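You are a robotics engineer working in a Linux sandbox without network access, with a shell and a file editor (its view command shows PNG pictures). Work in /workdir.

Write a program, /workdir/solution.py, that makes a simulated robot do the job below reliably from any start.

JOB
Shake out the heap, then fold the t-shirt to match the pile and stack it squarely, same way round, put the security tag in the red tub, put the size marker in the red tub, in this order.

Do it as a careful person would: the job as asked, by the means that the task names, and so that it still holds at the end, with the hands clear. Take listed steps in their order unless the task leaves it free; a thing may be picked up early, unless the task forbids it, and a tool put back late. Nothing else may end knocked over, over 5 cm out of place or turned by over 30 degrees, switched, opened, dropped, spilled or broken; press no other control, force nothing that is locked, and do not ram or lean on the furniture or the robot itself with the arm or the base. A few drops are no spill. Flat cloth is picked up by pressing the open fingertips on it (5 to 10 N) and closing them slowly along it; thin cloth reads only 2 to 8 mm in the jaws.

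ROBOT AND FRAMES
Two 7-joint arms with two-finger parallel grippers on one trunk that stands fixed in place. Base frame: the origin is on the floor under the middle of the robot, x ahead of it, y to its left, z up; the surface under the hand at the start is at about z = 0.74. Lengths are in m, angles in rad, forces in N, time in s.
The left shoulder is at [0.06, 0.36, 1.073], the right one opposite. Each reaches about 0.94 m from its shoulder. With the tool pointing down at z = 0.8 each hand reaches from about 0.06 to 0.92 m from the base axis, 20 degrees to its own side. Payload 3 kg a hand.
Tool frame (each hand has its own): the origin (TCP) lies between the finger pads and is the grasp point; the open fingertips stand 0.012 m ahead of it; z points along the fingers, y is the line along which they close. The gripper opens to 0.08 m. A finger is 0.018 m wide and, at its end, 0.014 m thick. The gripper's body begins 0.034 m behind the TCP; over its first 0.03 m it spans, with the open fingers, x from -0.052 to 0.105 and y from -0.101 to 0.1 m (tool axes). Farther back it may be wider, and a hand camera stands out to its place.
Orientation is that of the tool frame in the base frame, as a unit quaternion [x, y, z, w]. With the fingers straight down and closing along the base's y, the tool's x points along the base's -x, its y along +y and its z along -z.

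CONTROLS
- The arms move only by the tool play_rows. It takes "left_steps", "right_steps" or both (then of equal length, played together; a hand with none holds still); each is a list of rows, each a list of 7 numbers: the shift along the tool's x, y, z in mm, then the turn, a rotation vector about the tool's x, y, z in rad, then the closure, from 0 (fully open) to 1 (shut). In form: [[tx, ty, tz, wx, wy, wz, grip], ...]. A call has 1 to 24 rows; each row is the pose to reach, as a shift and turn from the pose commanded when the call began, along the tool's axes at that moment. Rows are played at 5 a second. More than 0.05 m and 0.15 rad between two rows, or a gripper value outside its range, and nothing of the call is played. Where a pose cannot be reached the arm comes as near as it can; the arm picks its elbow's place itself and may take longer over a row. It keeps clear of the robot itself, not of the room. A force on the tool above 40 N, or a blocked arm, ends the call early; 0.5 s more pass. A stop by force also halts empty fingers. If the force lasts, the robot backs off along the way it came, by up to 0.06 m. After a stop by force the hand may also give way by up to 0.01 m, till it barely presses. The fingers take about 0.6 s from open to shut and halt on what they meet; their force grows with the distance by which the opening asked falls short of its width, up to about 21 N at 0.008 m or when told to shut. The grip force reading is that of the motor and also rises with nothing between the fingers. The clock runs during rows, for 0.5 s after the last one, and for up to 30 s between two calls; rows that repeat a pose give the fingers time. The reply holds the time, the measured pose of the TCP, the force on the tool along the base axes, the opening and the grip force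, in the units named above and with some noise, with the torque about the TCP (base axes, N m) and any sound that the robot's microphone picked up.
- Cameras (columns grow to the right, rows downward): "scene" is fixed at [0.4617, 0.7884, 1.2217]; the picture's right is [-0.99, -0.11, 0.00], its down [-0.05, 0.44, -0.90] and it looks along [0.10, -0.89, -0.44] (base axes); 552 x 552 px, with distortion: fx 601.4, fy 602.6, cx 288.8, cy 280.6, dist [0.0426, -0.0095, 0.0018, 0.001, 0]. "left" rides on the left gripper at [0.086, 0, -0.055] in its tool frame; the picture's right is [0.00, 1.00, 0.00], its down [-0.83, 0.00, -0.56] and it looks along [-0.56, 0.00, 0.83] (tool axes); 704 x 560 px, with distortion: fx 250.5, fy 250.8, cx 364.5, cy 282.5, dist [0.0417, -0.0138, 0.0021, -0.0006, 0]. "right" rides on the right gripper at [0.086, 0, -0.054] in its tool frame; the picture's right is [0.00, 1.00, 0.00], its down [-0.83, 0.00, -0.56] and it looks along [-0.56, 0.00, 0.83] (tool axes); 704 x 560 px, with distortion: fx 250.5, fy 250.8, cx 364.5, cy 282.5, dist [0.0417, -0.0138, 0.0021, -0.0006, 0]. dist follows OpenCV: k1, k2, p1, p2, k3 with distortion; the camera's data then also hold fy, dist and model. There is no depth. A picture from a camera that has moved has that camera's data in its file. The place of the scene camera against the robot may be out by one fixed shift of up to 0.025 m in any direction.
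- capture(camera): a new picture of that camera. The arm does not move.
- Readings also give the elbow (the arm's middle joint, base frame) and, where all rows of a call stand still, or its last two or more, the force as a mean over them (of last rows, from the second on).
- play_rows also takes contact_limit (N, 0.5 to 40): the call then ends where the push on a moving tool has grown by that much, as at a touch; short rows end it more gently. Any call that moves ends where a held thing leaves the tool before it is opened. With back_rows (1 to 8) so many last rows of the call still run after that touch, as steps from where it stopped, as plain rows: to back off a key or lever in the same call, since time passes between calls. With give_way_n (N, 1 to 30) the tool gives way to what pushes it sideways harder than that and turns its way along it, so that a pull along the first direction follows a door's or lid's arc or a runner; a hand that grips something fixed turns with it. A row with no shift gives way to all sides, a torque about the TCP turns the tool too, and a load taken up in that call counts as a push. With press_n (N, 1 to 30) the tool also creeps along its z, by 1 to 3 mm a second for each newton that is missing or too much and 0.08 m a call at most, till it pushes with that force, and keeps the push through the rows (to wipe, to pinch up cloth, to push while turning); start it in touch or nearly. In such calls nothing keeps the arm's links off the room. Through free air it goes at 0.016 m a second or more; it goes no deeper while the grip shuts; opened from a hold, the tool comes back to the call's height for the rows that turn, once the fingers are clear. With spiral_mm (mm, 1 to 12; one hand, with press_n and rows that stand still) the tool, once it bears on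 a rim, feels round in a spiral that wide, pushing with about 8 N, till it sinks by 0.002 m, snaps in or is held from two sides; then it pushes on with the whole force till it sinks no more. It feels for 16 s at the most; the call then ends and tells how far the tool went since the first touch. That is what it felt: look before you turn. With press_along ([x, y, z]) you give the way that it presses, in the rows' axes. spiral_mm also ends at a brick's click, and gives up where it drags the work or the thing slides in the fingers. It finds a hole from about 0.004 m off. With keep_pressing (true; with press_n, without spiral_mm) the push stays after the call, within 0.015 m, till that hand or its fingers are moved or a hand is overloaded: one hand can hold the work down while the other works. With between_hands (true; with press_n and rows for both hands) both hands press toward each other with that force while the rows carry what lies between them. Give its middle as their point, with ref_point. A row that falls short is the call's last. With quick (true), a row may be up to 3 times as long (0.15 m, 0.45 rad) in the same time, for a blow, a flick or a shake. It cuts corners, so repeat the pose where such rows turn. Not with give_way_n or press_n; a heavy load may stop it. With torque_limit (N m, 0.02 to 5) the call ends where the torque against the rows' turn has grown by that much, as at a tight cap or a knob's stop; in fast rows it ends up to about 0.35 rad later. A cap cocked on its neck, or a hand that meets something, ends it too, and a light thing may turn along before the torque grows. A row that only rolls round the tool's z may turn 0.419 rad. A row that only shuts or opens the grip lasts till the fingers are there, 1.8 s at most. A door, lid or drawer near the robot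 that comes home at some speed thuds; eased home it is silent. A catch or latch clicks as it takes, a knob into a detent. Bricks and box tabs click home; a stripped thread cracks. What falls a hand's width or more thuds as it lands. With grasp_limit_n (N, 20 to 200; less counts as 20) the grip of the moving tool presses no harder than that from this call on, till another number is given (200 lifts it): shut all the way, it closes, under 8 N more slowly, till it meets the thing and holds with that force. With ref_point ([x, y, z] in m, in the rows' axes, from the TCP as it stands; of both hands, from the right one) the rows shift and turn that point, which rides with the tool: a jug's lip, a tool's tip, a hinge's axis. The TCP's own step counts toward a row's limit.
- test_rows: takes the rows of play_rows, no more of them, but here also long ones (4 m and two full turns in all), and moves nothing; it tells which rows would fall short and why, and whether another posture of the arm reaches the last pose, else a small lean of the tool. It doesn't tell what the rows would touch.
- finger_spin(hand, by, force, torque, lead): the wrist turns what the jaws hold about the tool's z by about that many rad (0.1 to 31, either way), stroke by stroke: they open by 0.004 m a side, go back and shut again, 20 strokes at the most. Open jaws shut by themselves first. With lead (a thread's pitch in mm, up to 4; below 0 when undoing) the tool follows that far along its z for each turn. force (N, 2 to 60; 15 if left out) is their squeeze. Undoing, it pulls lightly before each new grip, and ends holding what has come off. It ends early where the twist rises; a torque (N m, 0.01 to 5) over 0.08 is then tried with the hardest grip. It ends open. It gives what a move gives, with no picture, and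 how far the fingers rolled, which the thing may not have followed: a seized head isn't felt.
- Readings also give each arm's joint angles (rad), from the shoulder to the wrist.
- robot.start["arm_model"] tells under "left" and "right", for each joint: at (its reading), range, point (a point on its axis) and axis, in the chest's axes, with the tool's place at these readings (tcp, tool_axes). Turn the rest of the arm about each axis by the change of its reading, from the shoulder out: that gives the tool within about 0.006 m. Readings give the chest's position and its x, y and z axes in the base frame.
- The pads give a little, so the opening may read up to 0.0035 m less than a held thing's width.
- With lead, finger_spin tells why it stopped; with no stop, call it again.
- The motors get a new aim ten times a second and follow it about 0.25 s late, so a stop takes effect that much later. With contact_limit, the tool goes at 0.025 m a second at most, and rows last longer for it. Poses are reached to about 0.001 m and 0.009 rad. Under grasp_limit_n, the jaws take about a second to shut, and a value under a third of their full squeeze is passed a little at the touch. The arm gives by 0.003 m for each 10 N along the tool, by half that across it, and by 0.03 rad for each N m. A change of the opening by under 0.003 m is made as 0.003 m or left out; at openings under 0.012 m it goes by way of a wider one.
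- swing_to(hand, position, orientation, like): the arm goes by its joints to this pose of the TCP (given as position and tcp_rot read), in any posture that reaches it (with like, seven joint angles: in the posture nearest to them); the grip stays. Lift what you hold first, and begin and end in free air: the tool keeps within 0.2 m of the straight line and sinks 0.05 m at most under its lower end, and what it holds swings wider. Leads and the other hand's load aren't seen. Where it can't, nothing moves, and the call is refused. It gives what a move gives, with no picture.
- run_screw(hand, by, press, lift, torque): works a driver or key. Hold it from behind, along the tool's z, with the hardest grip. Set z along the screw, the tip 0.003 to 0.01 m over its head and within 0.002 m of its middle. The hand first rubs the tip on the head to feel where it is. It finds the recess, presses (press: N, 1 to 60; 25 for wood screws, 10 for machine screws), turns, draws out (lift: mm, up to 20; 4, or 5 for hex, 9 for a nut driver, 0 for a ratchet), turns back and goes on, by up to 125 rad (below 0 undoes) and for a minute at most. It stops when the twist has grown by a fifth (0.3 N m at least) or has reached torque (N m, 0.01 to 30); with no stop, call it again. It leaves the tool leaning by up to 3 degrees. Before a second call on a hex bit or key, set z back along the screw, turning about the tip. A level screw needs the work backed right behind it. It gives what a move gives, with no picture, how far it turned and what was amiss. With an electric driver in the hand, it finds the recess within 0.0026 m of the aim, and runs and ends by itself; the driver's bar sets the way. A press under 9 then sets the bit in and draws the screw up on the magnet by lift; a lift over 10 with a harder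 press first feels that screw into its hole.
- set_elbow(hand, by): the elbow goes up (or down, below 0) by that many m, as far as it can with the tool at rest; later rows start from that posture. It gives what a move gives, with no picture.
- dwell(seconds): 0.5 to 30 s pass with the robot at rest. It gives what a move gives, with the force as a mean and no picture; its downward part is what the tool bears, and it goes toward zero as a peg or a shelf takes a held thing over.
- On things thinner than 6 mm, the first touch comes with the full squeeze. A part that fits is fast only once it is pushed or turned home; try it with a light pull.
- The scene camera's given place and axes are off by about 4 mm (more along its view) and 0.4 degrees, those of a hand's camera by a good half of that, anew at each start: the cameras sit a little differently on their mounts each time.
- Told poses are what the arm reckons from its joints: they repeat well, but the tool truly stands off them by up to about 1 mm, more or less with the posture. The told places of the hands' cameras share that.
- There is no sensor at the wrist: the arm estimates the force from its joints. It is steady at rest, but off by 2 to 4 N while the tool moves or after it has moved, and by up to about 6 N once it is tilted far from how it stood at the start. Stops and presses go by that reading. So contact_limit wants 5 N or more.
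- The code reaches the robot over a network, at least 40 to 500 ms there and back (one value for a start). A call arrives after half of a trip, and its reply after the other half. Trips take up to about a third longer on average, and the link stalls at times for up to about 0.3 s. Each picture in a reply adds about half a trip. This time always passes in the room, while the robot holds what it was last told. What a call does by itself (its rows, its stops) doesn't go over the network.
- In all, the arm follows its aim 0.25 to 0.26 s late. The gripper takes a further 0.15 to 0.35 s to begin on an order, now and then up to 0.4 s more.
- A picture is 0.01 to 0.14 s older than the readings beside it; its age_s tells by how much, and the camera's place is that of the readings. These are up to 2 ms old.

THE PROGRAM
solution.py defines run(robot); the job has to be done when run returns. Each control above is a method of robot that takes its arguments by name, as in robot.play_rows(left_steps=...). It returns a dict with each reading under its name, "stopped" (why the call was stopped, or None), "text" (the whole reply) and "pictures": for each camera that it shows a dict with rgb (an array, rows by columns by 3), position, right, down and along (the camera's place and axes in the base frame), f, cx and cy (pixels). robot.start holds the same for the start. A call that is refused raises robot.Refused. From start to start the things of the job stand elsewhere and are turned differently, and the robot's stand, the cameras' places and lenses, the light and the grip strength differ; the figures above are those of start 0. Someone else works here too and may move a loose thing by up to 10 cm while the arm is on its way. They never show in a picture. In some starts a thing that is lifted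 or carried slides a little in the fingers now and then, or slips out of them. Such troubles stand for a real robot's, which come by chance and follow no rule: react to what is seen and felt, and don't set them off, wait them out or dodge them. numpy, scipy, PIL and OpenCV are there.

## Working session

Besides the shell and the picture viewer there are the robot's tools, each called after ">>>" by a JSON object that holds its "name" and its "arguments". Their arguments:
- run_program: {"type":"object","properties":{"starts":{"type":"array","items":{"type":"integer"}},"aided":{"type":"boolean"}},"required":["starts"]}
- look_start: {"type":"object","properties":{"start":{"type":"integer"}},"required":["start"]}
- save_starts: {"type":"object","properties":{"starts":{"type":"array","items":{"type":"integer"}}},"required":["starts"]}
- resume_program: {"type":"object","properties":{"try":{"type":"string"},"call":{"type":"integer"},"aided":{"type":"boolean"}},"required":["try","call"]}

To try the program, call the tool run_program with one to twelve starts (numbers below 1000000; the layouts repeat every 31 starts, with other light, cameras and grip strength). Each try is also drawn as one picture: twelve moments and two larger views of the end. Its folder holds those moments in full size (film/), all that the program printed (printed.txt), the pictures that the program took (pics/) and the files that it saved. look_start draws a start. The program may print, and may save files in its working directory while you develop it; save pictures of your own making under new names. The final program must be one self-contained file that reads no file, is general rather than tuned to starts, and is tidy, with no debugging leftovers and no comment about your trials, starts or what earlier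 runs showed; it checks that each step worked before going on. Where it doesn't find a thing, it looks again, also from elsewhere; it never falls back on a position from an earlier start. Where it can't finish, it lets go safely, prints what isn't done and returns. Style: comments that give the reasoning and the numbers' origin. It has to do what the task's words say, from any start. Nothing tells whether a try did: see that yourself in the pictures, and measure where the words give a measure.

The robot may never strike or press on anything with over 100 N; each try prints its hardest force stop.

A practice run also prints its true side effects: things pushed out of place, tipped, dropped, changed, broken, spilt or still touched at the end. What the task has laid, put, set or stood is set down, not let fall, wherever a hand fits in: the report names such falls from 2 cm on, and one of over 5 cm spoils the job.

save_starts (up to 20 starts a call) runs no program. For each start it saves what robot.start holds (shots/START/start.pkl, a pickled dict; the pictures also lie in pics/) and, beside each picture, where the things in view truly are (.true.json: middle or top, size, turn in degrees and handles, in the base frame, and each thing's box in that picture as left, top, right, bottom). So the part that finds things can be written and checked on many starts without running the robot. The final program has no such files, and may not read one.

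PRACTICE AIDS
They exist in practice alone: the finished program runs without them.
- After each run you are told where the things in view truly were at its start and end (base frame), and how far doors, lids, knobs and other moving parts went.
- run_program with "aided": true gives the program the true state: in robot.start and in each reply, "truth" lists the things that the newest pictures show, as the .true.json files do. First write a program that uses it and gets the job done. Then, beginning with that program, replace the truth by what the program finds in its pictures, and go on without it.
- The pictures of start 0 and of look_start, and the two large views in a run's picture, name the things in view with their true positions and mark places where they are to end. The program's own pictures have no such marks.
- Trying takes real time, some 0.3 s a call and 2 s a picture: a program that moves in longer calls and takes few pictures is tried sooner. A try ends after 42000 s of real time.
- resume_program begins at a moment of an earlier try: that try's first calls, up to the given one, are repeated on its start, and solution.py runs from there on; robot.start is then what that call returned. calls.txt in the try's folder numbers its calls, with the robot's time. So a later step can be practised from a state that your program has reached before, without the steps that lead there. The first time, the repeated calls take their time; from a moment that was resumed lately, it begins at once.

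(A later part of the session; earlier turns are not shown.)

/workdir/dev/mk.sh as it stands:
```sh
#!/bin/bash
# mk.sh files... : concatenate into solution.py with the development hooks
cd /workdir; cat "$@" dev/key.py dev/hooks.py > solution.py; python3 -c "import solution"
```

```bash
cd /workdir; cat src/c_job.py | head -420
```

```text
# ---------------------------------------------------------------- the work place


def swung(point, angle):
    """A point turned about the right shoulder, so that it stays as far within that arm's reach."""
    pivot = SHOULDER["right"][:2]
    return pivot + turn(angle * UP)[:2, :2] @ (np.array(point) - pivot)


class Line:
    """A track for two hands that hold the shirt side by side.

    The right hand's runs from `far` inward to the table's edge, between the pile and the limit of its reach.
    `drift` bends the tracks to the left; `skew` turns the pair at the near end, till it is parallel to the edge.
    """

    def __init__(self, far, direction, swing, drift=0.0, skew=0.0):
        self.far = swung(far, swing)
        self.inward = heading(direction + swing)
        self.across = left_of(-self.inward)
        self.drift, self.skew = drift, skew

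    def point(self, run, width=0.0):
        between = heading(bearing(self.across) + np.interp(run, (0.22, 0.43), (0, self.skew)))
        return self.far + run * (self.inward + self.drift * self.across) + width * between


class Table:
    """Where the pile and the table's edge are, and the looks and single moves that the steps are made of."""

    def __init__(self, arms):
        self.arms = arms
        self.pile = None
        self.left_turn = 0.0  # the left hand's yaw at which the cloth runs untwisted to the right hand
        self.set_edge(NOMINAL_EDGE)

    def set_edge(self, edge):
        """Lay out the work places. They lie about 0.72 left of the right shoulder and swing with the edge."""
        self.edge = edge
        swing = -max(edge - NOMINAL_EDGE - 0.005, 0) / 0.72
        self.station = swung([0.445, 0.40], swing)  # where the right hand can pinch, clear of the pile
        self.wide_line = Line([0.665, 0.24], 2.741, swing, drift=0.08)
        self.hem_line = Line([0.70, 0.25], 2.678, swing / 2, skew=0.3)
        self.fold_line = Line([0.70, 0.25], 2.678, swing / 2, drift=-0.04)

    def picture_from(self, position):
        """A picture from the left hand, leant back so that its camera, which looks 0.6 askew, sees more below."""
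        position, here = np.array(position), self.arms.position("left")
        rise = [(at(here, 0.85),)] if here[2] < 0.85 else []
        self.arms.move(left=rise + [(position, reaching("left", position, tool(0, -0.25)), OPEN, 0.1)])
        return self.arms.look("left")

    def survey(self, y=0.55):
        """The shirt on the table; if it isn't seen, look again from farther left."""
        try:
            return Cloth(self.picture_from([0.66, y, 1.12]), self.pile, self.edge)
        except Mishap:
            return Cloth(self.picture_from([0.58, y + 0.2, 1.15]), self.pile, self.edge)

    def locate_pile(self):
        """Measure the pile from right above, where an error in its height does no harm."""
        guesses = [self.pile.centre] if self.pile else []
        for guess in guesses + [np.array([0.58, y]) for y in (0.1, 0.25, -0.05)]:
            for _ in range(2):
                pile = find_pile(self.picture_from(at(guess + [0.07, 0], 1.07)))
                if pile is None:
                    break
                if length(pile.centre - guess) < 0.04:
                    self.pile = pile
                    log("pile", pile.centre.round(3), round(bearing(pile.along), 3), round(pile.long, 3), round(pile.wide, 3), T_pile())  #dev
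                    return
                guess = pile.centre
        raise Mishap("the pile was not found")

    def locate_edge(self):
        self.set_edge(find_edge(self.picture_from([0.56, 0.3, 1.05]), NOMINAL_EDGE + 0.02, 0.06))
        log("edge", self.edge)  #dev

    def pile_left(self):
        return self.pile.corners()[:, 1].max()

    # Postures drift over long series of rows, so the arms go back to known ones by their joints.

    def park_right(self):
        self.arms.swing("right", [0.45, -0.28, 1.05], FINGERS_DOWN, [0, 0, 0, 2.2, 0, 0.95, 0])

    def ready_right(self, angle=0.65):
        position = at(SHOULDER["right"][:2] + 0.66 * heading(angle), 0.99)
        self.arms.swing("right", position, stretched_right(position, 0.6), [angle - 0.1, 0.6, 0, 1.8, -0.3, 0.3, -2.7])

    def home_left(self, y=0.4):
        self.arms.swing("left", [0.6, y, 1.12], tool(0, -0.25), [-0.05, 0.4, 0, 1.4, 0, 1.6, -0.05])

    def move_right(self, position, pace=0.03):
        position = np.array(position)
        self.arms.move(right=[(position, stretched_right(position), None, pace)])

    def holds(self, hand):
        """Shut on nothing, the jaws read 0.0005 at most."""
        if DRY: return self.arms.grip[hand] == SHUT  #dev
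        return self.arms.grip[hand] == SHUT and self.arms.gap(hand) > 0.0009

    def check_hold(self, *hands):
        for hand in hands:
            if not self.holds(hand):
                raise Mishap(f"the shirt is not in the {hand} hand")

    def press(self, hand, poses):
        """Play poses while bearing down on the cloth with 7 N, the middle of the range for a pinch."""
        self.arms.play({hand: poses}, press_n=7, press_along=list(map(float, poses[0][1].T @ -UP)))

    def pinch(self, hand, xy, rot, gap, floor=TABLE_Z):
        """Set the fingertips on flat cloth `gap` apart and close them; tells whether they took it."""
        arms, grip, back = self.arms, opening(gap), -rot[:, 2]
        lower_edge = 0.009 * np.sign(np.round(rot[2, 0], 2)) * rot[:, 0]  # leaning fingers touch with an edge
        touch = at(xy, floor + 0.004) + FINGERTIP * back + lower_edge
        arms.move(**{hand: [(touch + 0.1 * back, rot, grip, 0.1), (touch + 0.025 * back,),
                            (touch + 0.003 * back, None, None, 0.012)]})
        here = arms.position(hand)
        self.press(hand, [(here, rot, grip)] * 4 + [(here, rot, SHUT)])
        log("pinch", hand[0], T_what(xy), f"g{arms.gap(hand) * 1000:.1f}")  #dev
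        return self.holds(hand) and arms.gap(hand) < 0.02

    def pinch_left(self, xy, closing, gap=0.04, later=0.0, travel=(0, 0)):
        """Pinch in a posture from which the hand can then turn by `later` and move by `travel`."""
        yaw = left_yaw(xy, closing, later)
        self.left_turn = yaw + later
        return self.pinch("left", xy, left_tool(yaw, at(xy, 0.755), at(xy + travel, 0.768)), gap)

    def right_can_pinch(self, xy):
        """The place must be at the far end of that arm's reach, on the table, with the gripper's body off the pile."""
        body = xy + np.array([[0.072, -0.08], [0.0, -0.045]])
        return (0.79 < length(xy - SHOULDER["right"][:2]) < 0.866 and length(xy - self.station) < 0.12
                and xy[0] > self.edge + 0.008 and self.pile.outside(body).min() > 0.012)

    def pinch_right(self, xy, gap):
        lean = np.interp(length(xy - SHOULDER["right"][:2]), (0.8, 0.86), (0.3, 0.6))
        return self.pinch("right", xy, stretched_right(at(xy, 0), lean), gap)

    def pinch_outline(self, choose, cloth=None, paired=False):
        """Pinch, with the left hand, the point of the outline that `choose` picks; after a miss, look again.

        With `paired` the right hand holds the shirt too, and the two are going to lift it side by side.
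        """
        for attempt in range(4):
            cloth = cloth or self.survey()
            point = choose(cloth)
            on_table = cloth.points[cloth.points[:, 0] > self.edge + 0.03]
            if point[0] < self.edge + 0.004 and attempt < 2 and len(on_table):
                # It hangs over the edge, where there is nothing to press on: draw it up first.
                self.stroke(on_table[length(on_table - point).argmin()], np.array([0.08, 0.0]))
            else:
                from_right = point - self.arms.position("right")[:2]
                if length(from_right) < 0.2:
                    raise Mishap("the place to pinch is too near the other hand")
                later = wrap(bearing(self.hem_line.across) - bearing(from_right)) if paired else 0.0
                inward = cloth.inward(point)
                if self.pinch_left(point + (0.014 + 0.004 * attempt) * inward, inward, later=later):
                    return point
                self.arms.move(left=[(None, None, AJAR)])
            cloth = None
        raise Mishap("the cloth could not be pinched")

    def stroke(self, xy, shift, spin=0.0, gap=0.03, closing=None, floor=TABLE_Z):
        """Slide cloth over the table, and turn it by `spin`, under the left hand's open fingertips."""
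        arms, grip = self.arms, opening(gap)
        yaw = left_yaw(xy, left_of(shift) if closing is None else closing, spin)
        rot = left_tool(yaw, at(xy, 0.755), at(xy + shift, 0.755))
        arms.move(left=[(at(xy, 0.85), rot, grip, 0.1), (at(xy, floor + 0.035),),
                        (at(xy, floor + 0.019), None, None, 0.012)])
        z = arms.position("left")[2]
        # Three still rows let the push build up before the slide begins.
        shares = [0] * 3 + list(np.linspace(0, 1, int(max(length(shift) / 0.015, abs(spin) / 0.05)) + 2)) + [1]
        self.press("left", [(at(xy + k * shift, z), turn(k * spin * UP) @ rot, grip) for k in shares])
        log("stroke", xy.round(2), shift.round(2), round(spin, 2))  #dev

    def release(self, **wipes):
        """Open a little, move the fingers on by `wipes` to lay the pinched tuft flat, and lift them off."""
        arms = self.arms
        arms.move(**{hand: [(None, None, opening(0.0225))] for hand in wipes})
        ends = {hand: arms.position(hand) + at(wipe, 0) for hand, wipe in wipes.items()}
        arms.move(**{hand: [(end, None, None, 0.012), (end - 0.09 * arms.rotation(hand)[:, 2],)]
                     for hand, end in ends.items()})

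    def shake(self, xy, drop):
        """Lift cloth that hangs `drop` long from the left hand clear of the table, and jerk it down and up twice."""
        top = at(xy, TABLE_Z + drop + 0.04)
        rot = reaching("left", top + 0.02 * UP, tool(-0.6))
        here = self.arms.position("left")
        self.arms.move(left=[(at(here, max(here[2], 0.9)), None, None, 0.05), (top, rot, None, 0.08)])
        jerks = (-0.1, -0.1, 0.02, 0.02, -0.1, -0.1, 0, 0, 0, 0)
        self.arms.play({"left": [(top + dz * UP, rot, SHUT) for dz in jerks]}, quick=True)
        self.check_hold("left")

    def shake_and_trail(self, drop=LONGEST_HANG):
        """Shake the shirt and lay it down drawn out, away from the pile. Returns where the held end lies.

        What hung lowest is then the other end, and lies free to be pinched alone.
        """
        start = np.array([0.56, min(self.pile_left() + 0.06, 0.3)])
        way = unit(np.array([0.1, 1.0]))
        self.shake(start, drop)
        end = at(start + (drop + 0.07) * way, 0.77)
        self.arms.move(left=[(at(start + 0.11 * way, TABLE_Z + drop - 0.02),),
                             (end - at(0.03 * way, 0), reaching("left", end, tool(-0.6)), None, 0.06), (end,),
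                             (None, None, AJAR)])
        return end[:2]

    def release_right(self):
        """Open the right hand just above the laid shirt and draw it back over the pile."""
        arms = self.arms
        arms.move(right=[(None, None, AJAR)])
        here = arms.position("right")
        back = here - 0.05 * arms.rotation("right")[:, 2]
        clear = at(here[:2] - 0.13 * unit((here - SHOULDER["right"])[:2]), 0.95)
        arms.move(right=[(back, None, None, 0.03), (clear, stretched_right(clear, 0.25), None, 0.07)])
        self.ready_right()

    def withdraw(self):
        """From any state, bring both hands up and clear; a shirt that is still held is laid on the table."""
        arms = self.arms
        holder = next((hand for hand in SIDE if self.holds(hand)), None)
        arms.move(**{hand: [(None, None, min(arms.grip[hand], 0.5))] for hand in SIDE if hand != holder})
        backs = {hand: arms.position(hand) - 0.04 * arms.rotation(hand)[:, 2] for hand in SIDE}
        arms.move(**{hand: [(back, None, None, 0.02), (at(back, max(back[2], 0.95)),)] for hand, back in backs.items()})
        if holder == "right":
            self.home_left(0.75)
            for position in (at(arms.position("right"), 1.2), [0.5, 0.43, 1.2], [0.5, 0.43, 1.0], [0.55, 0.36, 0.81]):
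                self.move_right(position, 0.045)
            self.release_right()
        self.park_right()
        self.home_left()
        if holder == "left":
            arms.move(left=[(at(self.shake_and_trail(), 0.9),)])

    def pair_pose(self, line, run, z, width):
        """The right and the left hand's pose at this distance along a line."""
        right, left = at(line.point(run), z), at(line.point(run, width), z)
        return (right, stretched_right(right), SHUT), (left, reaching("left", left, tool(self.left_turn)), SHUT)

    def pair_to(self, line, width, *stops, pace=0.045):
        """Carry the shirt in both hands through stops (distance along the line, height)."""
        poses = [self.pair_pose(line, run, z, width) for run, z in stops]
        self.arms.move(right=[(*right, pace) for right, _ in poses], left=[(*left, pace) for _, left in poses])

    def lift_pair(self, width):
        arms = self.arms
        right, left = self.pair_pose(self.hem_line, 0.22, HANGING_Z, width)
        lifted = {hand: at(arms.position(hand), max(arms.position(hand)[2], 0.88)) for hand in SIDE}
        arms.move(right=[(lifted["right"], None, None, 0.06), (*right, 0.06)],
                  left=[(lifted["left"], None, None, 0.06), (*left, 0.06)])
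        self.check_hold("left", "right")

    def lay_pair(self, line, width, runs, heights):
        """Lay the hanging shirt out. The hands travel farther than they sink, so that it is drawn smooth."""
        stops = [(np.interp(k, (0, 1), runs), np.interp(k ** 1.25, (0, 1), heights)) for k in np.linspace(0, 1, 14)[1:]]
        self.pair_to(line, width, *stops, pace=0.048)


# ---------------------------------------------------------------- step 1: shake out


def shake_out_heap(table):
    """Grip the heap in its middle, deeper after a miss, shake it, and take it again by a corner that then shows."""
    arms = table.arms
    for height in (0.072, 0.05, 0.03):  # the heap is about 0.1 high, and widest at half of that
        picture = table.picture_from([0.72, table.pile.centre[1] + 0.3, 1.1])
        centre = Cloth(picture, table.pile, table.edge, TABLE_Z + 0.045).points.mean(0)
        log("heap", centre.round(3), T_shirt())  #dev
        arms.move(left=[(at(centre, 0.9), reaching("left", at(centre, 0.9), tool()), opening(0.056), 0.1),
                        (at(centre, TABLE_Z + height), None, None, 0.03), (None, None, SHUT)])
        if table.holds("left"):
            released = table.shake_and_trail(0.36)  # held by its middle, the shirt hangs shorter
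            table.pinch_outline(lambda cloth: cloth.best(
                0.5 * cloth.outline[:, 0] - cloth.cover - (length(cloth.outline - released) < 0.1)))
            return
        arms.move(left=[(None, None, AJAR)])
    raise Mishap("the heap could not be gripped")


def take_far_end(table):
    """Shake, and take the end that hung lowest, till the shirt hangs 0.38 long, as it does only from a corner."""
    for _ in range(3):
        released = table.shake_and_trail()
        end = table.pinch_outline(lambda cloth: cloth.best(length(cloth.outline - released) - 0.15 * cloth.cover))
        if length(end - released) > 0.38:
            return


def hand_over(table):
    """The right hand takes the cloth just below the left fingertips. The hands lean apart, to clear each other."""
    arms = table.arms
    meet = np.array([0.55, 0.36, 0.975])
    out = unit(meet[:2] - SHOULDER["right"][:2])
    giving, taking = tool(bearing(out) - np.pi, 0.9), stretched_right(meet, 1.1)
    grasp = meet + 0.018 * giving[:, 2] - 0.016 * UP + 0.004 * taking[:, 2]
    back = -at(out, 0)
    arms.move(left=[(meet, giving, None, 0.05), (None,)],
              right=[(grasp + 0.2 * back + 0.03 * UP, taking, 0.2, 0.05), (grasp + 0.1 * back, None, None, 0.1)])
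    arms.move(right=[(grasp + 0.04 * back,), (grasp, None, None, 0.02), (None, None, SHUT)])
    log("handover", f"g{arms.gap('right') * 1000:.1f}")  #dev
    table.check_hold("right")
    arms.move(left=[(None, None, AJAR)])
    arms.move(left=[(meet - 0.07 * giving[:, 2],), ([0.63, 0.56, 1.1], tool(-1.0), OPEN, 0.1)])


def hold_diagonal(table):
    """Pass the held corner to the right hand, trailing the shirt, and pinch the opposite corner at its tail."""
    table.shake(np.array([0.62, 0.7]), LONGEST_HANG + 0.01)
    table.ready_right(1.0)
    hand_over(table)
    table.move_right([0.54, 0.28, 0.93])
    T_force("right")  #dev
    held = table.arms.position("right")[:2]
    table.pinch_outline(lambda cloth: cloth.best(
        length(cloth.outline - held) - 0.1 * cloth.cover - (cloth.outline[:, 1] < 0.45)), paired=True)


def pull_taut(table):
    """Lift the shirt by both hands and part them till it pulls with 5 N. Returns the width to hold it at."""
    arms = table.arms

    def apart():
        return length(arms.position("left") - arms.position("right"))

    start = np.clip(apart() - 0.04, 0.22, 0.35)  # nearer than 0.22 the hands would meet
    table.lift_pair(start)
    if DRY: return 0.41  #dev
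    widths = np.arange(start + 0.006, 0.42, 0.006)
    arms.play({"left": [table.pair_pose(table.hem_line, 0.22, HANGING_Z, w)[1] for w in widths]}, contact_limit=5)
    log("taut", round(start, 2), round(apart(), 3), "stop" * bool(arms.state["stopped"]))  #dev
    table.check_hold("left", "right")
    return max(0.22, apart() - (0.03 if arms.state["stopped"] else 0.005))


def lay_wide(table):
    """Lay the shirt down stretched between the hands; only the left lets go.

    Returns the cloth as it lies, and whether it is spread: the hem straight, and the body deep on both sides.
    """
    line, width = table.wide_line, pull_taut(table)
    table.pair_to(line, width, *[(0.34, HANGING_Z)] * 3, (0.33, 1.10))
    table.lay_pair(line, width, (0.33, 0.0), (1.10, 0.83))
    here = table.arms.position("left")
    rot = reaching("left", at(here, 0.77), tool(table.left_turn))
    table.arms.move(left=[(at(here, 0.768 + 0.1 * length(rot[:2, 2])), rot, None, 0.03)])  # higher if it leans
    table.release(left=0.02 * line.across)
    cloth = table.survey()
    across, depth = (cloth.points - line.far) @ line.across, (cloth.points - line.far) @ line.inward
    right, left = (depth[abs(across - place) < 0.03].max(initial=0) for place in (0.08, width - 0.08))
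    log("wide area", round(cloth.area, 3), "depths", round(right, 2), round(left, 2), "hem", round(fit_hem(cloth).misfit, 3))  #dev
    return cloth, min(right, left) > 0.15 and fit_hem(cloth).misfit < 0.012


def open_out(table):
    """From a corner in the left hand, get the shirt spread on the table with its hem toward the robot.

    A diagonal joins a sleeve and a hem corner. If the right hand has the sleeve, the other sleeve comes to lie
    at the near left. If it has the hem corner, that is the other hem corner, and a sleeve hangs lowest from it.
    """
    line = table.wide_line

    def near_left(cloth):
        return cloth.corner(line.inward + 0.9 * line.across)

    for _ in range(5):
        T_cap()  #dev
        hold_diagonal(table)
        cloth, spread = lay_wide(table)
        blunt = cloth.cover[length(cloth.outline - near_left(cloth)).argmin()] > 0.35  # a fold, not a corner
        if not spread and not blunt:
            table.pinch_outline(near_left, cloth, paired=True)
            _, spread = lay_wide(table)
        table.release_right()
        if spread:
            return
        table.park_right()
        if blunt:
            log("blunt")  #dev
            table.pinch_outline(lambda cloth: cloth.best(cloth.outline @ line.inward - 0.5 * cloth.cover))
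        else:
            table.pinch_outline(near_left)
            take_far_end(table)
    raise Mishap("the shirt did not open out")


# ---------------------------------------------------------------- step 2: fold


def take_hem(table):
    """Pinch both hem corners, 0.013 inside their edges, after sliding the right one into that hand's reach."""
    for _ in range(6):
        cloth = table.survey()
        fit = fit_hem(cloth)
        right, left = (cloth.corner(side * fit.side - fit.up, fit.point(0, 0.15 * side)) for side in (-1, 1))
        log("hem", round(fit.misfit, 3), right.round(3), left.round(3))  #dev
        if fit.misfit > 0.06:
            raise Mishap("the hem does not lie free")
        across = unit(left - right)
        up = -left_of(across)
        spot = right + 0.013 * up + 0.012 * across
        shift = table.station - spot
        if table.right_can_pinch(spot):
            if table.pinch_right(spot, 0.036):
                break
            table.release(right=(0, 0))
            table.ready_right()
        # Cloth can only be pulled, so each stroke starts on the side toward which the corner is to go.
        elif shift @ across > 0.015 and spot[0] > table.edge + 0.008:
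            table.stroke(left + 0.025 * (up - across), (shift @ across + 0.005) * across)
        elif shift @ up > 0:
            table.stroke(right + 0.07 * up + 0.03 * across, shift + 0.01 * up)
        else:
            table.stroke(right + 0.025 * (up + across), shift)
    else:
        raise Mishap("the right hem corner could not be pinched")
    later = wrap(bearing(table.hem_line.across) - bearing(across))
    for inset in (0.013, 0.02):
```

```bash
cd /workdir; cat src/c_job.py | tail -n +421
```

```text
        if table.pinch_left(left + inset * up - 0.012 * across, up, 0.036, later):
            return
        table.release(left=(0, 0))
    raise Mishap("the left hem corner could not be pinched")


def lay_by_hem(table):
    """Hang the shirt in front of the table and draw it up over the edge, which strokes the sleeves out flat."""
    line = table.hem_line
    table.lift_pair(HEM_HOLD)
    table.pair_to(line, HEM_HOLD, *[(0.44, HANGING_Z)] * 4, (0.43, 1.05))
    T_force("both")  #dev
    table.lay_pair(line, HEM_HOLD, (0.43, 0.012), (1.05, OVER_PILE_Z))
    table.check_hold("left", "right")


def put_down_hem(table):
    line = table.hem_line
    right, _ = table.pair_pose(line, 0.012, 0.78 if table.pile_left() < line.far[1] - 0.03 else OVER_PILE_Z, HEM_HOLD)
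    _, left = table.pair_pose(line, 0.0, 0.768, HEM_HOLD)
    table.arms.move(right=[(*right, 0.02)], left=[(*left, 0.02)])
    table.release(left=-0.025 * line.inward, right=0.025 * heading(-0.9))
    table.move_right([0.55, 0.05, 0.98], 0.07)
    table.park_right()


def fold_in_half(table):
    """Carry the hem back over to the neck. If the front lies up, lay it down again instead and return False.

    Two thirds of the way over, the right camera looks down on the collar and sees both its side and its place.
    """
    line = table.fold_line
    arc = [(0.012 + 0.32 * (1 - np.cos(a)) / 2, np.interp(a, (0, np.pi), (OVER_PILE_Z, 0.778)) + 0.12 * np.sin(a))
           for a in np.linspace(0, np.pi, 17)]
    table.pair_to(line, HEM_HOLD, *arc[1:11])
    picture = table.arms.look("right")
    neck = find_neck(picture, line.point(0.385, HEM_HOLD / 2), line.inward)
    front, _ = front_neckline(picture, neck - 0.02 * line.inward, line.inward)
    log("seams", round(float(front), 3), T_face(), "seen", neck.round(3), "nominal", line.point(0.385, HEM_HOLD / 2).round(3))  #dev
    if ANYFACE: front = 0  #dev
    if front > 0.04:
        table.pair_to(line, HEM_HOLD, *arc[9::-1])
        put_down_hem(table)
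        return False
    # The pinched 0.03 of hem falls forward. It is to end another 0.03 short of the neck, level with the shoulders.
    direction = bearing(line.inward) + 0.01
    far = neck - (arc[-1][0] + 0.06) * heading(direction) + HEM_HOLD / 2 * left_of(heading(direction))
    table.pair_to(Line(far, direction, 0.0), HEM_HOLD, *arc[11:])
    table.check_hold("left", "right")
    table.release(left=0.035 * line.inward, right=0.035 * line.inward)
    table.move_right([0.5, 0.15, 0.98], 0.07)
    table.park_right()
    return True


def draw_onto_table(table):
    """Slide the halved shirt till no sleeve overhangs the edge or lies by the pile. Returns the cloth and its fit."""
    for _ in range(5):
        cloth = table.survey(0.5)
        fit = Fit(cloth, half_template, np.pi + np.arange(-0.7, 0.4, 0.02), 0.08)
        skew, size = wrap(bearing(fit.up) - np.pi), fit.local(cloth.points)[0].max()
        log("fit", round(fit.misfit, 3), fit.point(0.21).round(3), round(skew, 2), "size", round(size, 3), "area", round(cloth.area, 3))  #dev
        if fit.misfit > 0.08 or not 0.2 < size < 0.26:
            raise Mishap("the shirt is not folded in half")
        overhang = table.edge - min(fit.point(0.2, BODY_HALF)[0], fit.point(size, 0.05)[0])
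        # The outer finger needs 0.036 between the pile and the two ends of the cuff.
        crowding = 0.036 - min(table.pile.outside(fit.point(*end)) for end in ((0.035, 0.2), (0.13, 0.245)))
        if overhang < 0.003 and crowding < 0.008:
            return cloth, fit
        spin = np.clip(-skew, -0.35, 0.35)  # squaring it takes one sleeve off the edge, the other toward the pile
        shift = np.array([max(overhang + 0.02 - 0.1 * spin, 0.005), max(crowding + 0.01 + 0.08 * spin, 0.01)])
        table.stroke(fit.point(0.05, -0.02), shift, spin, FULL_GAP, fit.side, TABLE_Z + 0.004)
    raise Mishap("the shirt could not be drawn onto the table")


def fold_over(table, edge, travel, height, low):
    """Pinch a point of the outline and carry it over the cloth in an arc of this height, down to z = `low`."""
    way = unit(travel)
    for inset in (0.014, 0.019, 0.024):
        if table.pinch_left(edge + inset * way, way, 0.03, travel=travel):
            break
        table.release(left=(0, 0))
    else:
        raise Mishap("a sleeve could not be pinched")
    start = table.arms.position("left")
    angles = np.linspace(0, np.pi, max(7, int(length(travel) / 0.018)))[1:]
    table.arms.move(left=[(at(start[:2] + travel * (1 - np.cos(a)) / 2,
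                              np.interp(a, (0, np.pi), (start[2], low)) + height * np.sin(a)),) for a in angles])
    table.check_hold("left")
    table.release(left=min(0.045, 0.4 * length(travel) + 0.01) * way)


def fold_sides(table):
    """Fold each side in by its sleeve, which takes both layers of the body along."""
    cloth, fit = draw_onto_table(table)
    # Centre the folds on the collar, whose two tips stand out about 0.055 either side of the middle.
    up, side = fit.local(cloth.points)
    tips = [side[np.argmax(np.where(abs(s * side - 0.055) < 0.035, up + 0.15 * s * side, 0))] for s in (1, -1)]
    fit.origin = fit.point(0, np.clip(np.mean(tips), -0.015, 0.015))
    half = PACKET_HALF - 0.004  # a fold bulges out that far beyond its line
    for sign, low in ((1, 0.773), (-1, 0.784)):  # the second sleeve is let go on top of the first
        up, side = fit.local(cloth.points)
        cuff = cloth.points[np.argmax(np.where((up > 0.075) & (up < 0.12), sign * side, 0))]
        depth = sign * fit.local(cuff)[1] - half
        # A mirror image would travel twice the depth, but the pinch and the bend use up 0.047 of cloth. Less is
        # used where the sleeve lies tucked in, so that the body's own edge is pinched.
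        used = np.interp(depth + half, (0.183, 0.197), (0.028, 0.047))
        fold_over(table, cuff, -(2 * depth - used) * sign * fit.side, 0.55 * depth - 0.006, low)
        cloth = table.survey(0.5)
        up, side = fit.local(cloth.outline)
        log("profile", sign, round(depth, 3), round(half, 3), [int(1000 * (sign * side)[abs(up - h) < 0.015].max(initial=-0.1)) for h in (0.02, 0.07, 0.12, 0.17)])  #dev
        edge = (sign * side)[(up > 0.05) & (up < 0.17)].max(initial=0)
        if edge > PACKET_HALF + 0.035:
            raise Mishap("a sleeve did not fold in")
        half -= np.clip(0.7 * (edge - PACKET_HALF), -0.02, 0.02)  # the second fold makes up for the first one's error


def fold(table):
    """From a corner in the left hand to a packet that lies on its front."""
    for _ in range(3):
        open_out(table)
        take_hem(table)
        lay_by_hem(table)
        if fold_in_half(table):
            fold_sides(table)
            return
        # With the other sleeve in the right hand, the shirt comes to lie the other way up.
        table.pinch_outline(lambda cloth: cloth.corner(0.3 * table.hem_line.inward + table.hem_line.across))
    raise Mishap("the shirt does not come to lie on its front")


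# ---------------------------------------------------------------- step 3: stack


class Packet:
    """The folded shirt on its way from the table to the pile.

    A pinch from above would take only its top layers, so it is taken by its faces where it overhangs the table.
    """

    OVERHANG = 0.055  # enough for the fingers' length of 0.046, and too little to pull the packet down
    SPLAY = 0.35

    def __init__(self, table):
        self.table, self.arms = table, table.arms
        self.y = self.skew = self.size = self.apart = None

    def slide_to_edge(self):
        """Slide and turn the packet till it lies square with its shoulders over the edge, where both hands reach."""
        table = self.table
        goal_y = max(0.455, table.pile_left() + 0.125)
        for _ in range(6):
            picture = table.picture_from([table.edge + 0.14, goal_y, 1.03])
            table.set_edge(find_edge(picture, table.edge, 0.015))
            cloth = Cloth(picture, table.pile, table.edge, TABLE_Z + 0.012)
            fit = Fit(cloth, packet_template, np.pi + np.arange(-0.7, 0.5, 0.02), PACKET_LENGTH / 2)
            up, side = fit.local(cloth.points)
            shoulders = abs(abs(side) - 0.066) < 0.015
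            # It spreads by about 0.012 on the pile, and must then be within 0.025 of the pile's width.
            if fit.misfit > 0.15 or np.ptp(side) < 0.153:
                raise Mishap("the shirt is not folded to the pile's shape")
            crease, top = np.percentile(up[shoulders], (1, 99))
            self.size = self.size or top - crease  # measured at the first look, before its end droops
            end, self.skew = fit.point(crease + self.size), wrap(bearing(fit.up) - np.pi)
            goal = np.array([table.edge - self.OVERHANG, goal_y])
            log("packet", round(fit.misfit, 3), "skew", round(self.skew, 2), "size", round(top - crease, 3), round(np.ptp(side), 3), "off", (end - goal).round(3), "edge", round(table.edge, 3))  #dev
            if abs(self.skew) < 0.07 and abs(end[0] - goal[0]) < 0.008 and abs(end[1] - goal[1]) < 0.015:
                self.y, self.size = end[1], self.size + end[0] - goal[0]
                # Each grip goes 0.023 inside a side fold, where it pins the flap too; 0.132 is the hands' least.
                self.apart = float(np.clip(np.ptp(side) - 0.046, 0.132, 0.15))
                return
            middle = end - 0.115 * fit.up
            table.stroke(middle, goal + [0.115, 0] - middle, -self.skew, FULL_GAP, fit.side, TABLE_Z + 0.008)
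        raise Mishap("the folded shirt could not be slid to the table's edge")

    # A stop for the two hands is (point midway between them, yaw, pitch, pace).

    def at_edge(self, inward, z, pace=0.012, pitch=1.0, aside=0.0):
        return np.array([self.table.edge + inward, self.y + aside, z]), 0.0, pitch, pace

    def over_pile(self, along, above, pace=0.02, pitch=0.0):
        """The hands keep 0.004 to the right, since the outer flap spreads the packet to the left."""
        pile = self.table.pile
        xy = pile.centre + along * pile.along - 0.004 * pile.across
        return at(xy, PILE_TOP + above), bearing(pile.along) - self.skew, pitch, pace

    @staticmethod
    def pose(hand, stop, apart, splay=SPLAY):
        middle, yaw, pitch, _ = stop
        return middle + at(SIDE[hand] * apart / 2 * left_of(heading(yaw)), 0), splayed(hand, yaw, pitch, splay)

    def move(self, grip, *stops, wider=0.0, splay=SPLAY):
        self.arms.move(**{hand: [(*self.pose(hand, stop, self.apart + wider, splay), grip, stop[3]) for stop in stops]
                          for hand in SIDE})

    def swing_to_edge(self, hand, posture):
        """Whether the arm finds a way into this posture depends on where it ends, so offer it several places."""
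        for inward, z, apart in ((-0.05, 0.86, 0.22), (-0.03, 0.88, 0.2), (-0.01, 0.86, 0.28), (0.02, 0.9, 0.24),
                                 (-0.04, 0.83, 0.18)):
            try:
                return self.arms.swing(hand, *self.pose(hand, self.at_edge(inward, z), apart), posture)
            except Mishap:
                log("refused", hand)  #dev
                continue
        raise Mishap(f"the {hand} arm found no way to the table's edge")

    def take(self):
        """Scoop the drooping shoulders up on the lower fingers, follow them in over the edge, and shut."""
        arms, edge = self.arms, self.at_edge
        arms.move(left=[([0.55, 0.6, 1.05], tool(-0.8), OPEN, 0.1)])
        # With the elbows out, both arms get from here to the pile within their joints' ranges.
        self.swing_to_edge("right", [1.75, 1.1, -0.7, 1.4, -0.8, 0.2, 0.65])
        self.swing_to_edge("left", [-2.15, 1.25, 0.85, 2.65, -0.3, -0.1, -3.0])
        self.move(OPEN, edge(-0.055, 0.84, 0.03), edge(-0.055, 0.8, 0.03), edge(-0.049, 0.764, 0.02))
        arms.look("left")  #dev
        # On this path the lower fingertip rounds the table's edge some 0.005 clear of it.
        self.move(OPEN, edge(-0.03, 0.749), edge(-0.015, 0.751), edge(0.001, 0.765), edge(0.002, 0.785),
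                  edge(0.016, 0.799))
        arms.look("left")  #dev
        arms.move(**{hand: [(None, None, SHUT)] for hand in SIDE})
        log("packet gaps", arms.gap("left"), arms.gap("right"))  #dev
        for hand in SIDE:
            if arms.gap(hand) < 0.0055:  # all layers read 0.006 to 0.01; while one hand holds, the other goes deeper
                deeper = arms.position(hand) + 0.012 * arms.rotation(hand)[:, 2]
                arms.move(**{hand: [(None, None, opening(0.04))]})
                arms.move(**{hand: [(deeper, None, None, 0.006), (None, None, SHUT)]})
                log("again", hand, arms.gap(hand))  #dev
        self.table.check_hold("left", "right")

    def drape(self):
        """Hang the packet over the pile's near edge and lay it down taut, turning about its crease."""
        edge, over = self.at_edge, self.over_pile
        self.move(SHUT, edge(0.03, 0.86, 0.02, 0.65, -0.01), edge(0.04, 0.95, 0.02, 0.3, -0.04),
                  edge(0.04, 1.03, 0.03, 0.1, -0.08), *[over(-0.09, 0.265, 0.03)] * 2)
        # The overhang is in the fingers, and the bend under their tips uses up another 0.013.
        crease, radius = np.array([0.004 - self.size / 2, 0.012]), self.size - self.OVERHANG - 0.013
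        arc = [crease + radius * heading(angle) for angle in np.linspace(1.9, 0.18, 10)]
        self.move(SHUT, *[over(arc[0][0], 0.225, 0.015)] * 3)
        T_snap(self.arms, "hang")  #dev
        self.table.check_hold("left", "right")
        self.move(SHUT, *[over(*point, 0.016) for point in arc])
        T_snap(self.arms, "laid")  #dev
        # The shoulders stand upright in the jaws, and the near fingers wipe them over. Opened, the hands need a
        # little more room between them.
        along, above = arc[-1]
        self.move(opening(0.036), over(along, above))
        self.move(opening(0.036), over(along + 0.072, 0.035, 0.012, 0.15), over(along + 0.072, 0.1, 0.04, 0.15),
                  wider=0.006, splay=self.SPLAY + 0.04)
        self.arms.move(right=[(self.arms.position("right") + [-0.08, -0.12, 0.08],)])
        self.table.park_right()
        T_snap(self.arms, "wiped")  #dev

    def smooth_collar(self):
        """The collar lay between the hands and may still stand up. Pass over it at the packet's height of 0.02."""
        stops = [self.over_pile(along, above, pace, 0.15) for along, above, pace in (
            (0.03, 0.09, 0.04), (0.045, 0.044, 0.02), (0.12, 0.032, 0.012), (0.12, 0.13, 0.04))]
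        self.arms.move(left=[(*self.pose("left", stop, 0.01), opening(0.014), stop[3]) for stop in stops])
        self.table.home_left()


def stack_flaw(table):
    """What is wrong with the stack, seen from above, or None."""
    pile = table.pile
    view = TopView(table.picture_from(at(pile.centre + [0.07, 0], 1.07)), pile.centre, (0.2, 0.2), PILE_TOP + 0.005)
    blobs = view.blobs(view.blue(), 0.02)
    if not blobs:
        return "the pile is not where it was"
    points = view.xy[blobs[0]]
    box, beyond = Box(points), pile.outside(points).max()
    fill = len(points) * view.cell ** 2 / (box.long * box.wide)
    neck = pile.centre + 0.07 * pile.along
    front, seam = front_neckline(table.picture_from(at(neck + [0.04, 0], 0.97)), neck, pile.along, PILE_TOP + 0.025)
    astray = seam - (pile.centre + 0.042 * pile.along)  # where the neckline of the pile's own shirts dips to
    log("stack", round(beyond, 3), round(box.long, 3), round(box.wide, 3), round(fill, 2), "seam", round(float(front), 3), np.round([astray @ pile.along, astray @ pile.across], 3))  #dev
    table.arms.move(left=[([0.6, 0.6, 1.15], None, None, 0.1)])
    T_snap(table.arms, "end")  #dev
    # The job allows 0.025. Being nearer the camera than the pile, the shirt looks 0.008 larger on each side.
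    if beyond > 0.033 or box.wide > 0.213 or fill < 0.85:
        return "the shirt does not lie squarely on the pile"
    if front < 0.045 or max(abs(astray @ pile.along), abs(astray @ pile.across)) > 0.027:
        return "the collar does not show in the middle on top"
    return None


def lies_beside_pile(table):
    try:
        return table.survey(0.45).area > 0.02  # even a tight heap covers that much
    except Mishap:
        return False


def take_off_pile(table):
    """Pinch the shirt's chest, which is loose enough to come up alone, and lay the shirt beside the pile."""
    for along in (0.03, 0.0, 0.06):
        if table.pinch("left", table.pile.centre + along * table.pile.along, tool(-0.6), 0.05, PILE_TOP + 0.008):
            table.arms.move(left=[(at(table.arms.position("left"), 1.1), None, None, 0.03)])
            table.shake_and_trail(0.4)
            return
        table.release(left=(0, 0))
    raise Mishap("the shirt could not be taken off the pile")


def fold_and_stack(table):
    """Steps 1 to 3. After a mishap or a poor stack, shake the shirt out again; no new try begins after half an hour."""
    table.park_right()
    table.locate_pile()
    table.locate_edge()
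    carried = False  # whether the shirt has been carried over the pile, so that it may lie there
    for attempt in range(1, ATTEMPTS + 1):
        last = attempt == ATTEMPTS or table.arms.state["time"] > 1400  # a try takes about 400 s
        try:
            if attempt == 1:
                shake_out_heap(table)
            else:
                table.withdraw()
                if carried and not lies_beside_pile(table):
                    take_off_pile(table)
                    table.locate_pile()
                table.pinch_outline(lambda cloth: cloth.best(0.3 * cloth.outline[:, 0] - cloth.cover))
                take_far_end(table)
            carried = False
            fold(table)
            table.locate_pile()
            packet = Packet(table)
            packet.slide_to_edge()
            packet.take()
            T_force("packet")  #dev
            carried = True
            packet.drape()
            packet.smooth_collar()
            trouble = stack_flaw(table)
            T_force("checked")  #dev
            log("flaw", trouble)  #dev
        except Mishap as mishap:
            log("MISHAP", mishap)  #dev
            if last:
                raise
            trouble = mishap
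        if trouble is None:
            return
        if last:
            print(f"Not done as asked: {trouble}.")
            return
        print(f"Beginning again because {trouble}.")
```

```bash
cd /workdir; for s in 22 181 17; do echo == $s; ls runs/049_start$s; cat runs/049_start$s/log.txt | cut -c1-220; done; cat src/dry2.py; cat mk.sh
```

```text
== 22
calls.txt
film
film.png
log.txt
moves.txt
p01_left.pkl
p02_left.pkl
p03_right.pkl
p04_right.pkl
p05_right.pkl
p06_right.pkl
p07_right.pkl
p08_right.pkl
p09_right.pkl
p10_right.pkl
p11_right.pkl
p12_right.pkl
p13_right.pkl
p14_right.pkl
p15_right.pkl
p16_right.pkl
p17_right.pkl
p18_right.pkl
p19_right.pkl
p20_right.pkl
p21_right.pkl
p22_right.pkl
p23_right.pkl
p24_right.pkl
p25_right.pkl
pics
printed.txt
solution.py
t0.txt
[   3.0s c3 r3] picture 1 left open 0.2 top 0.838
[   4.9s c5 r5] picture 2 left open 0.2 top 0.838
[   4.9s c5 r5] pile [0.574 0.161] 0.043 0.213 0.177 ([0.58, 0.161], np.float64(0.052))
[   9.5s c8 r9] picture 3 right open 0.2 top 0.838
[  10.8s c10 r11] picture 4 right open 0.2 top 0.838
[  12.4s c12 r12] picture 5 right open 0.2 top 0.838
[  12.4s c12 r13] pick security tag [ 0.485 -0.075] ([0.481, -0.073, 0.749], -60.0) shift -0.0077 yaw 1.79 0 0.044
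[  20.0s c15 r17] gap 0.0115
[  22.7s c17 r21] picture 6 right open 0.2 top 0.838
[  22.7s c17 r21] place [ 0.611 -0.155  0.763] tub [ 0.624 -0.14 ] 0.13 0.111 ([0.623, -0.135, 0.762], 142.0) 2.49
[  34.3s c23 r33] picture 7 right open 0.2 top 0.838
[  35.7s c25 r34] picture 8 right open 0.2 top 0.838
[  37.2s c27 r36] picture 9 right open 0.2 top 0.838
[  38.6s c29 r38] picture 10 right open 0.2 top 0.838
[  40.2s c31 r40] picture 11 right open 0.2 top 0.838
[  40.2s c31 r40] pick size marker [ 0.589 -0.002] ([0.589, 0.002, 0.75], -143.0) shift 0.0 yaw 2.21 0.35 0.043
[  45.9s c33 r43] STOP stopped in row 8 (right hand): the force on the tool changed by as much as was asked; the commanded pose now l
[  45.9s c33 r43] MISHAP the hand met something above the size marker
[  48.8s c35 r46] picture 12 right open 0.2 top 0.838
[  50.2s c37 r48] picture 13 right open 0.2 top 0.838
[  52.0s c39 r50] picture 14 right open 0.2 top 0.838
[  52.0s c39 r50] pick size marker [ 0.589 -0.002] ([0.589, 0.002, 0.75], -143.0) shift 0.0 yaw 2.23 0.35 0.043
[  57.7s c41 r54] STOP stopped in row 8 (right hand): the force on the tool changed by as much as was asked; the commanded pose now l
[  57.7s c41 r54] MISHAP the hand met something above the size marker
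[  60.6s c43 r57] picture 15 right open 0.2 top 0.838
[  62.0s c45 r58] picture 16 right open 0.2 top 0.838
[  63.5s c47 r60] picture 17 right open 0.2 top 0.838
[  63.5s c47 r61] pick size marker [ 0.589 -0.002] ([0.589, 0.002, 0.75], -143.0) shift 0.0 yaw 2.25 0.35 0.043
[  69.0s c49 r64] STOP stopped in row 8 (right hand): the force on the tool changed by as much as was asked; the commanded pose now l
[  69.0s c49 r64] MISHAP the hand met something above the size marker
[  71.9s c51 r67] picture 18 right open 0.2 top 0.838
[  73.2s c53 r69] picture 19 right open 0.2 top 0.838
[  75.0s c55 r71] picture 20 right open 0.2 top 0.838
[  75.0s c55 r71] pick size marker [ 0.589 -0.002] ([0.589, 0.002, 0.75], -143.0) shift 0.0 yaw 2.21 0.35 0.043
[  80.5s c57 r74] STOP stopped in row 8 (right hand): the force on the tool changed by as much as was asked; the commanded pose now l
[  80.5s c57 r74] MISHAP the hand met something above the size marker
[  83.4s c59 r77] picture 21 right open 0.2 top 0.838
[  84.8s c61 r79] picture 22 right open 0.2 top 0.838
[  86.6s c63 r81] picture 23 right open 0.2 top 0.838
[  86.6s c63 r81] pick size marker [ 0.589 -0.002] ([0.589, 0.002, 0.75], -143.0) shift 0.0 yaw 2.21 0.35 0.043
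[  92.2s c65 r85] STOP stopped in row 8 (right hand): the force on the tool changed by as much as was asked; the commanded pose now l
[  92.2s c65 r85] MISHAP the hand met something above the size marker
[  95.1s c67 r88] picture 24 right open 0.2 top 0.838
[  96.4s c69 r89] picture 25 right open 0.2 top 0.838
[  96.4s c69 r89] Traceback (most recent call last):
  File "solution.py", line 1563, in run
    try: _run(_Spy(robot))
         ~~~~^^^^^^^^^^^^^
  File "solution.py", line 1501, in run
    SmallThing(t,TAG,find_tag).put_in_tub(); SmallThing(t,MARKER,find_marker).put_in_tub(); log('place')
                                             ~~~~~~~~~~~~~~~~~~~~~~~~~~~~~~~~~~~~~~~~~~~^^
  File "solution.py", line 1478, in put_in_tub
    raise trouble
  File "solution.py", line 1473, in put_in_tub
    self.set_in_tub(tub, self.pick(thing))
                         ~~~~~~~~~^^^^^^^
  File "solution.py", line 1404, in pick
    raise Mishap(f"the hand met something above the {self.name}")
<run_path>.Mishap: the hand met something above the size marker

== 181
calls.txt
film
film.png
log.txt
moves.txt
p01_left.pkl
p02_left.pkl
p03_right.pkl
p04_right.pkl
p05_right.pkl
p06_right.pkl
p07_right.pkl
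p08_right.pkl
p09_right.pkl
p10_right.pkl
p11_right.pkl
p12_right.pkl
p13_right.pkl
p14_right.pkl
p15_right.pkl
p16_right.pkl
p17_right.pkl
pics
printed.txt
solution.py
t0.txt
[   3.3s c3 r3] picture 1 left open 0.2 top 0.838
[   5.0s c5 r5] picture 2 left open 0.2 top 0.838
[   5.0s c5 r5] pile [0.577 0.04 ] 0.022 0.212 0.178 ([0.58, 0.041], np.float64(0.017))
[  10.2s c8 r9] picture 3 right open 0.2 top 0.838
[  11.9s c10 r11] picture 4 right open 0.2 top 0.838
[  13.9s c12 r13] picture 5 right open 0.2 top 0.838
[  13.9s c12 r14] pick security tag [ 0.522 -0.118] ([0.52, -0.115, 0.749], 163.0) shift 0.0068 yaw 1.27 0 0.071
[  19.3s c14 r17] STOP stopped in row 8 (right hand): the force on the tool changed by as much as was asked; the commanded pose now l
[  19.3s c14 r17] MISHAP the hand met something above the security tag
[  21.7s c16 r19] picture 6 right open 0.2 top 0.838
[  23.4s c18 r21] picture 7 right open 0.2 top 0.838
[  25.3s c20 r23] picture 8 right open 0.2 top 0.838
[  25.3s c20 r23] pick security tag [ 0.522 -0.118] ([0.52, -0.115, 0.749], 163.0) shift 0.0073 yaw 1.27 0 0.071
[  32.7s c23 r28] gap 0.0496
[  35.2s c25 r32] picture 9 right open 0.2 top 0.838
[  35.2s c25 r32] place [ 0.649 -0.148  0.763] tub [ 0.649 -0.148] 0.129 0.11 ([0.647, -0.145, 0.762], -93.0) 1.52
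[  46.1s c31 r42] picture 10 right open 0.2 top 0.838
[  47.8s c33 r44] picture 11 right open 0.2 top 0.838
[  50.5s c35 r46] picture 12 right open 0.2 top 0.838
[  53.0s c37 r49] picture 13 right open 0.2 top 0.838
[  54.8s c39 r51] picture 14 right open 0.2 top 0.838
[  54.8s c39 r51] pick size marker [ 0.515 -0.185] ([0.513, -0.182, 0.75], -146.0) shift 0.0 yaw 2.16 0 0.042
[  62.9s c42 r56] gap 0.0195
[  65.9s c44 r60] picture 15 right open 0.2 top 0.838
[  65.9s c44 r60] place [ 0.635 -0.171  0.763] tub [ 0.649 -0.148] 0.13 0.109 ([0.647, -0.145, 0.762], -93.0) 1.52
[  76.7s c50 r71] picture 16 right open 0.2 top 0.838
[  78.4s c52 r73] picture 17 right open 0.2 top 0.838
[  78.4s c52 r73] place
== 17
calls.txt
film
film.png
log.txt
moves.txt
p01_left.pkl
p02_left.pkl
p03_right.pkl
p04_right.pkl
p05_right.pkl
p06_right.pkl
p07_right.pkl
p08_right.pkl
p09_right.pkl
p10_right.pkl
p11_right.pkl
p12_right.pkl
p13_right.pkl
p14_right.pkl
p15_right.pkl
p16_right.pkl
p17_right.pkl
pics
printed.txt
solution.py
t0.txt
[   3.2s c3 r3] picture 1 left open 0.2 top 0.838
[   5.0s c5 r5] picture 2 left open 0.2 top 0.838
[   5.0s c5 r5] pile [0.592 0.162] -0.047 0.212 0.174 ([0.594, 0.162], np.float64(-0.07))
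[   9.1s c8 r8] picture 3 right open 0.2 top 0.838
[  10.3s c10 r10] picture 4 right open 0.2 top 0.838
[  11.8s c12 r12] picture 5 right open 0.2 top 0.838
[  11.8s c12 r12] pick security tag [ 0.453 -0.067] ([0.453, -0.065, 0.749], 74.0) shift -0.0074 yaw 1.28 0 0.044
[  18.8s c15 r17] gap 0.0117
[  21.4s c17 r21] picture 6 right open 0.2 top 0.838
[  21.4s c17 r21] place [ 0.647 -0.06   0.763] tub [ 0.667 -0.06 ] 0.13 0.11 ([0.666, -0.058, 0.762], -91.0) 1.57
[  31.1s c23 r30] picture 7 right open 0.2 top 0.838
[  32.4s c25 r32] picture 8 right open 0.2 top 0.838
[  33.9s c27 r34] picture 9 right open 0.2 top 0.838
[  35.1s c29 r36] picture 10 right open 0.2 top 0.838
[  36.4s c31 r37] picture 11 right open 0.2 top 0.838
[  36.4s c31 r38] pick size marker [ 0.558 -0.024] ([0.557, -0.023, 0.75], -147.0) shift 0.0 yaw 2.16 0 0.043
[  41.9s c33 r41] STOP stopped in row 8 (right hand): the force on the tool changed by as much as was asked; the commanded pose now l
[  41.9s c33 r41] MISHAP the hand met something above the size marker
[  44.8s c35 r44] picture 12 right open 0.2 top 0.838
[  46.1s c37 r46] picture 13 right open 0.2 top 0.838
[  47.5s c39 r47] picture 14 right open 0.2 top 0.838
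[  47.5s c39 r47] pick size marker [ 0.557 -0.024] ([0.557, -0.023, 0.75], -147.0) shift -0.0 yaw 2.16 0 0.043
[  54.7s c42 r52] gap 0.0195
[  57.5s c44 r56] picture 15 right open 0.2 top 0.838
[  57.5s c44 r56] place [ 0.695 -0.06   0.763] tub [ 0.668 -0.06 ] 0.13 0.11 ([0.667, -0.057, 0.762], -91.0) 0.0
[  67.3s c50 r65] picture 16 right open 0.2 top 0.838
[  68.6s c52 r67] picture 17 right open 0.2 top 0.838
[  68.6s c52 r67] place
def run(robot):
    t=Table(Arms(robot)); t.park_right(); t.locate_pile(); t.arms.move(left=[([0.6, 0.6, 1.15], None, None, 0.1)])
    SmallThing(t,TAG,find_tag).put_in_tub(); SmallThing(t,MARKER,find_marker).put_in_tub(); log('place')
#!/bin/bash
# mk.sh [extra files] : development build
cd /workdir; (cat src/a_base.py src/b_vision.py src/c_job.py; [ -f src/d_small.py ] && cat src/d_small.py; echo; echo "DRY=False; ATTEMPTS=${ATTEMPTS:-2}; CAP=${CAP:-9999}; HARD=${HARD:-9999}; SMALL=${SMALL:-True}; ANYFACE=${ANYFACE:-False}; VARS=dict(${VARS:-[]})"; cat /dev/null "$@" src/z_dev.py) > solution.py; python3 -c "import solution"
```

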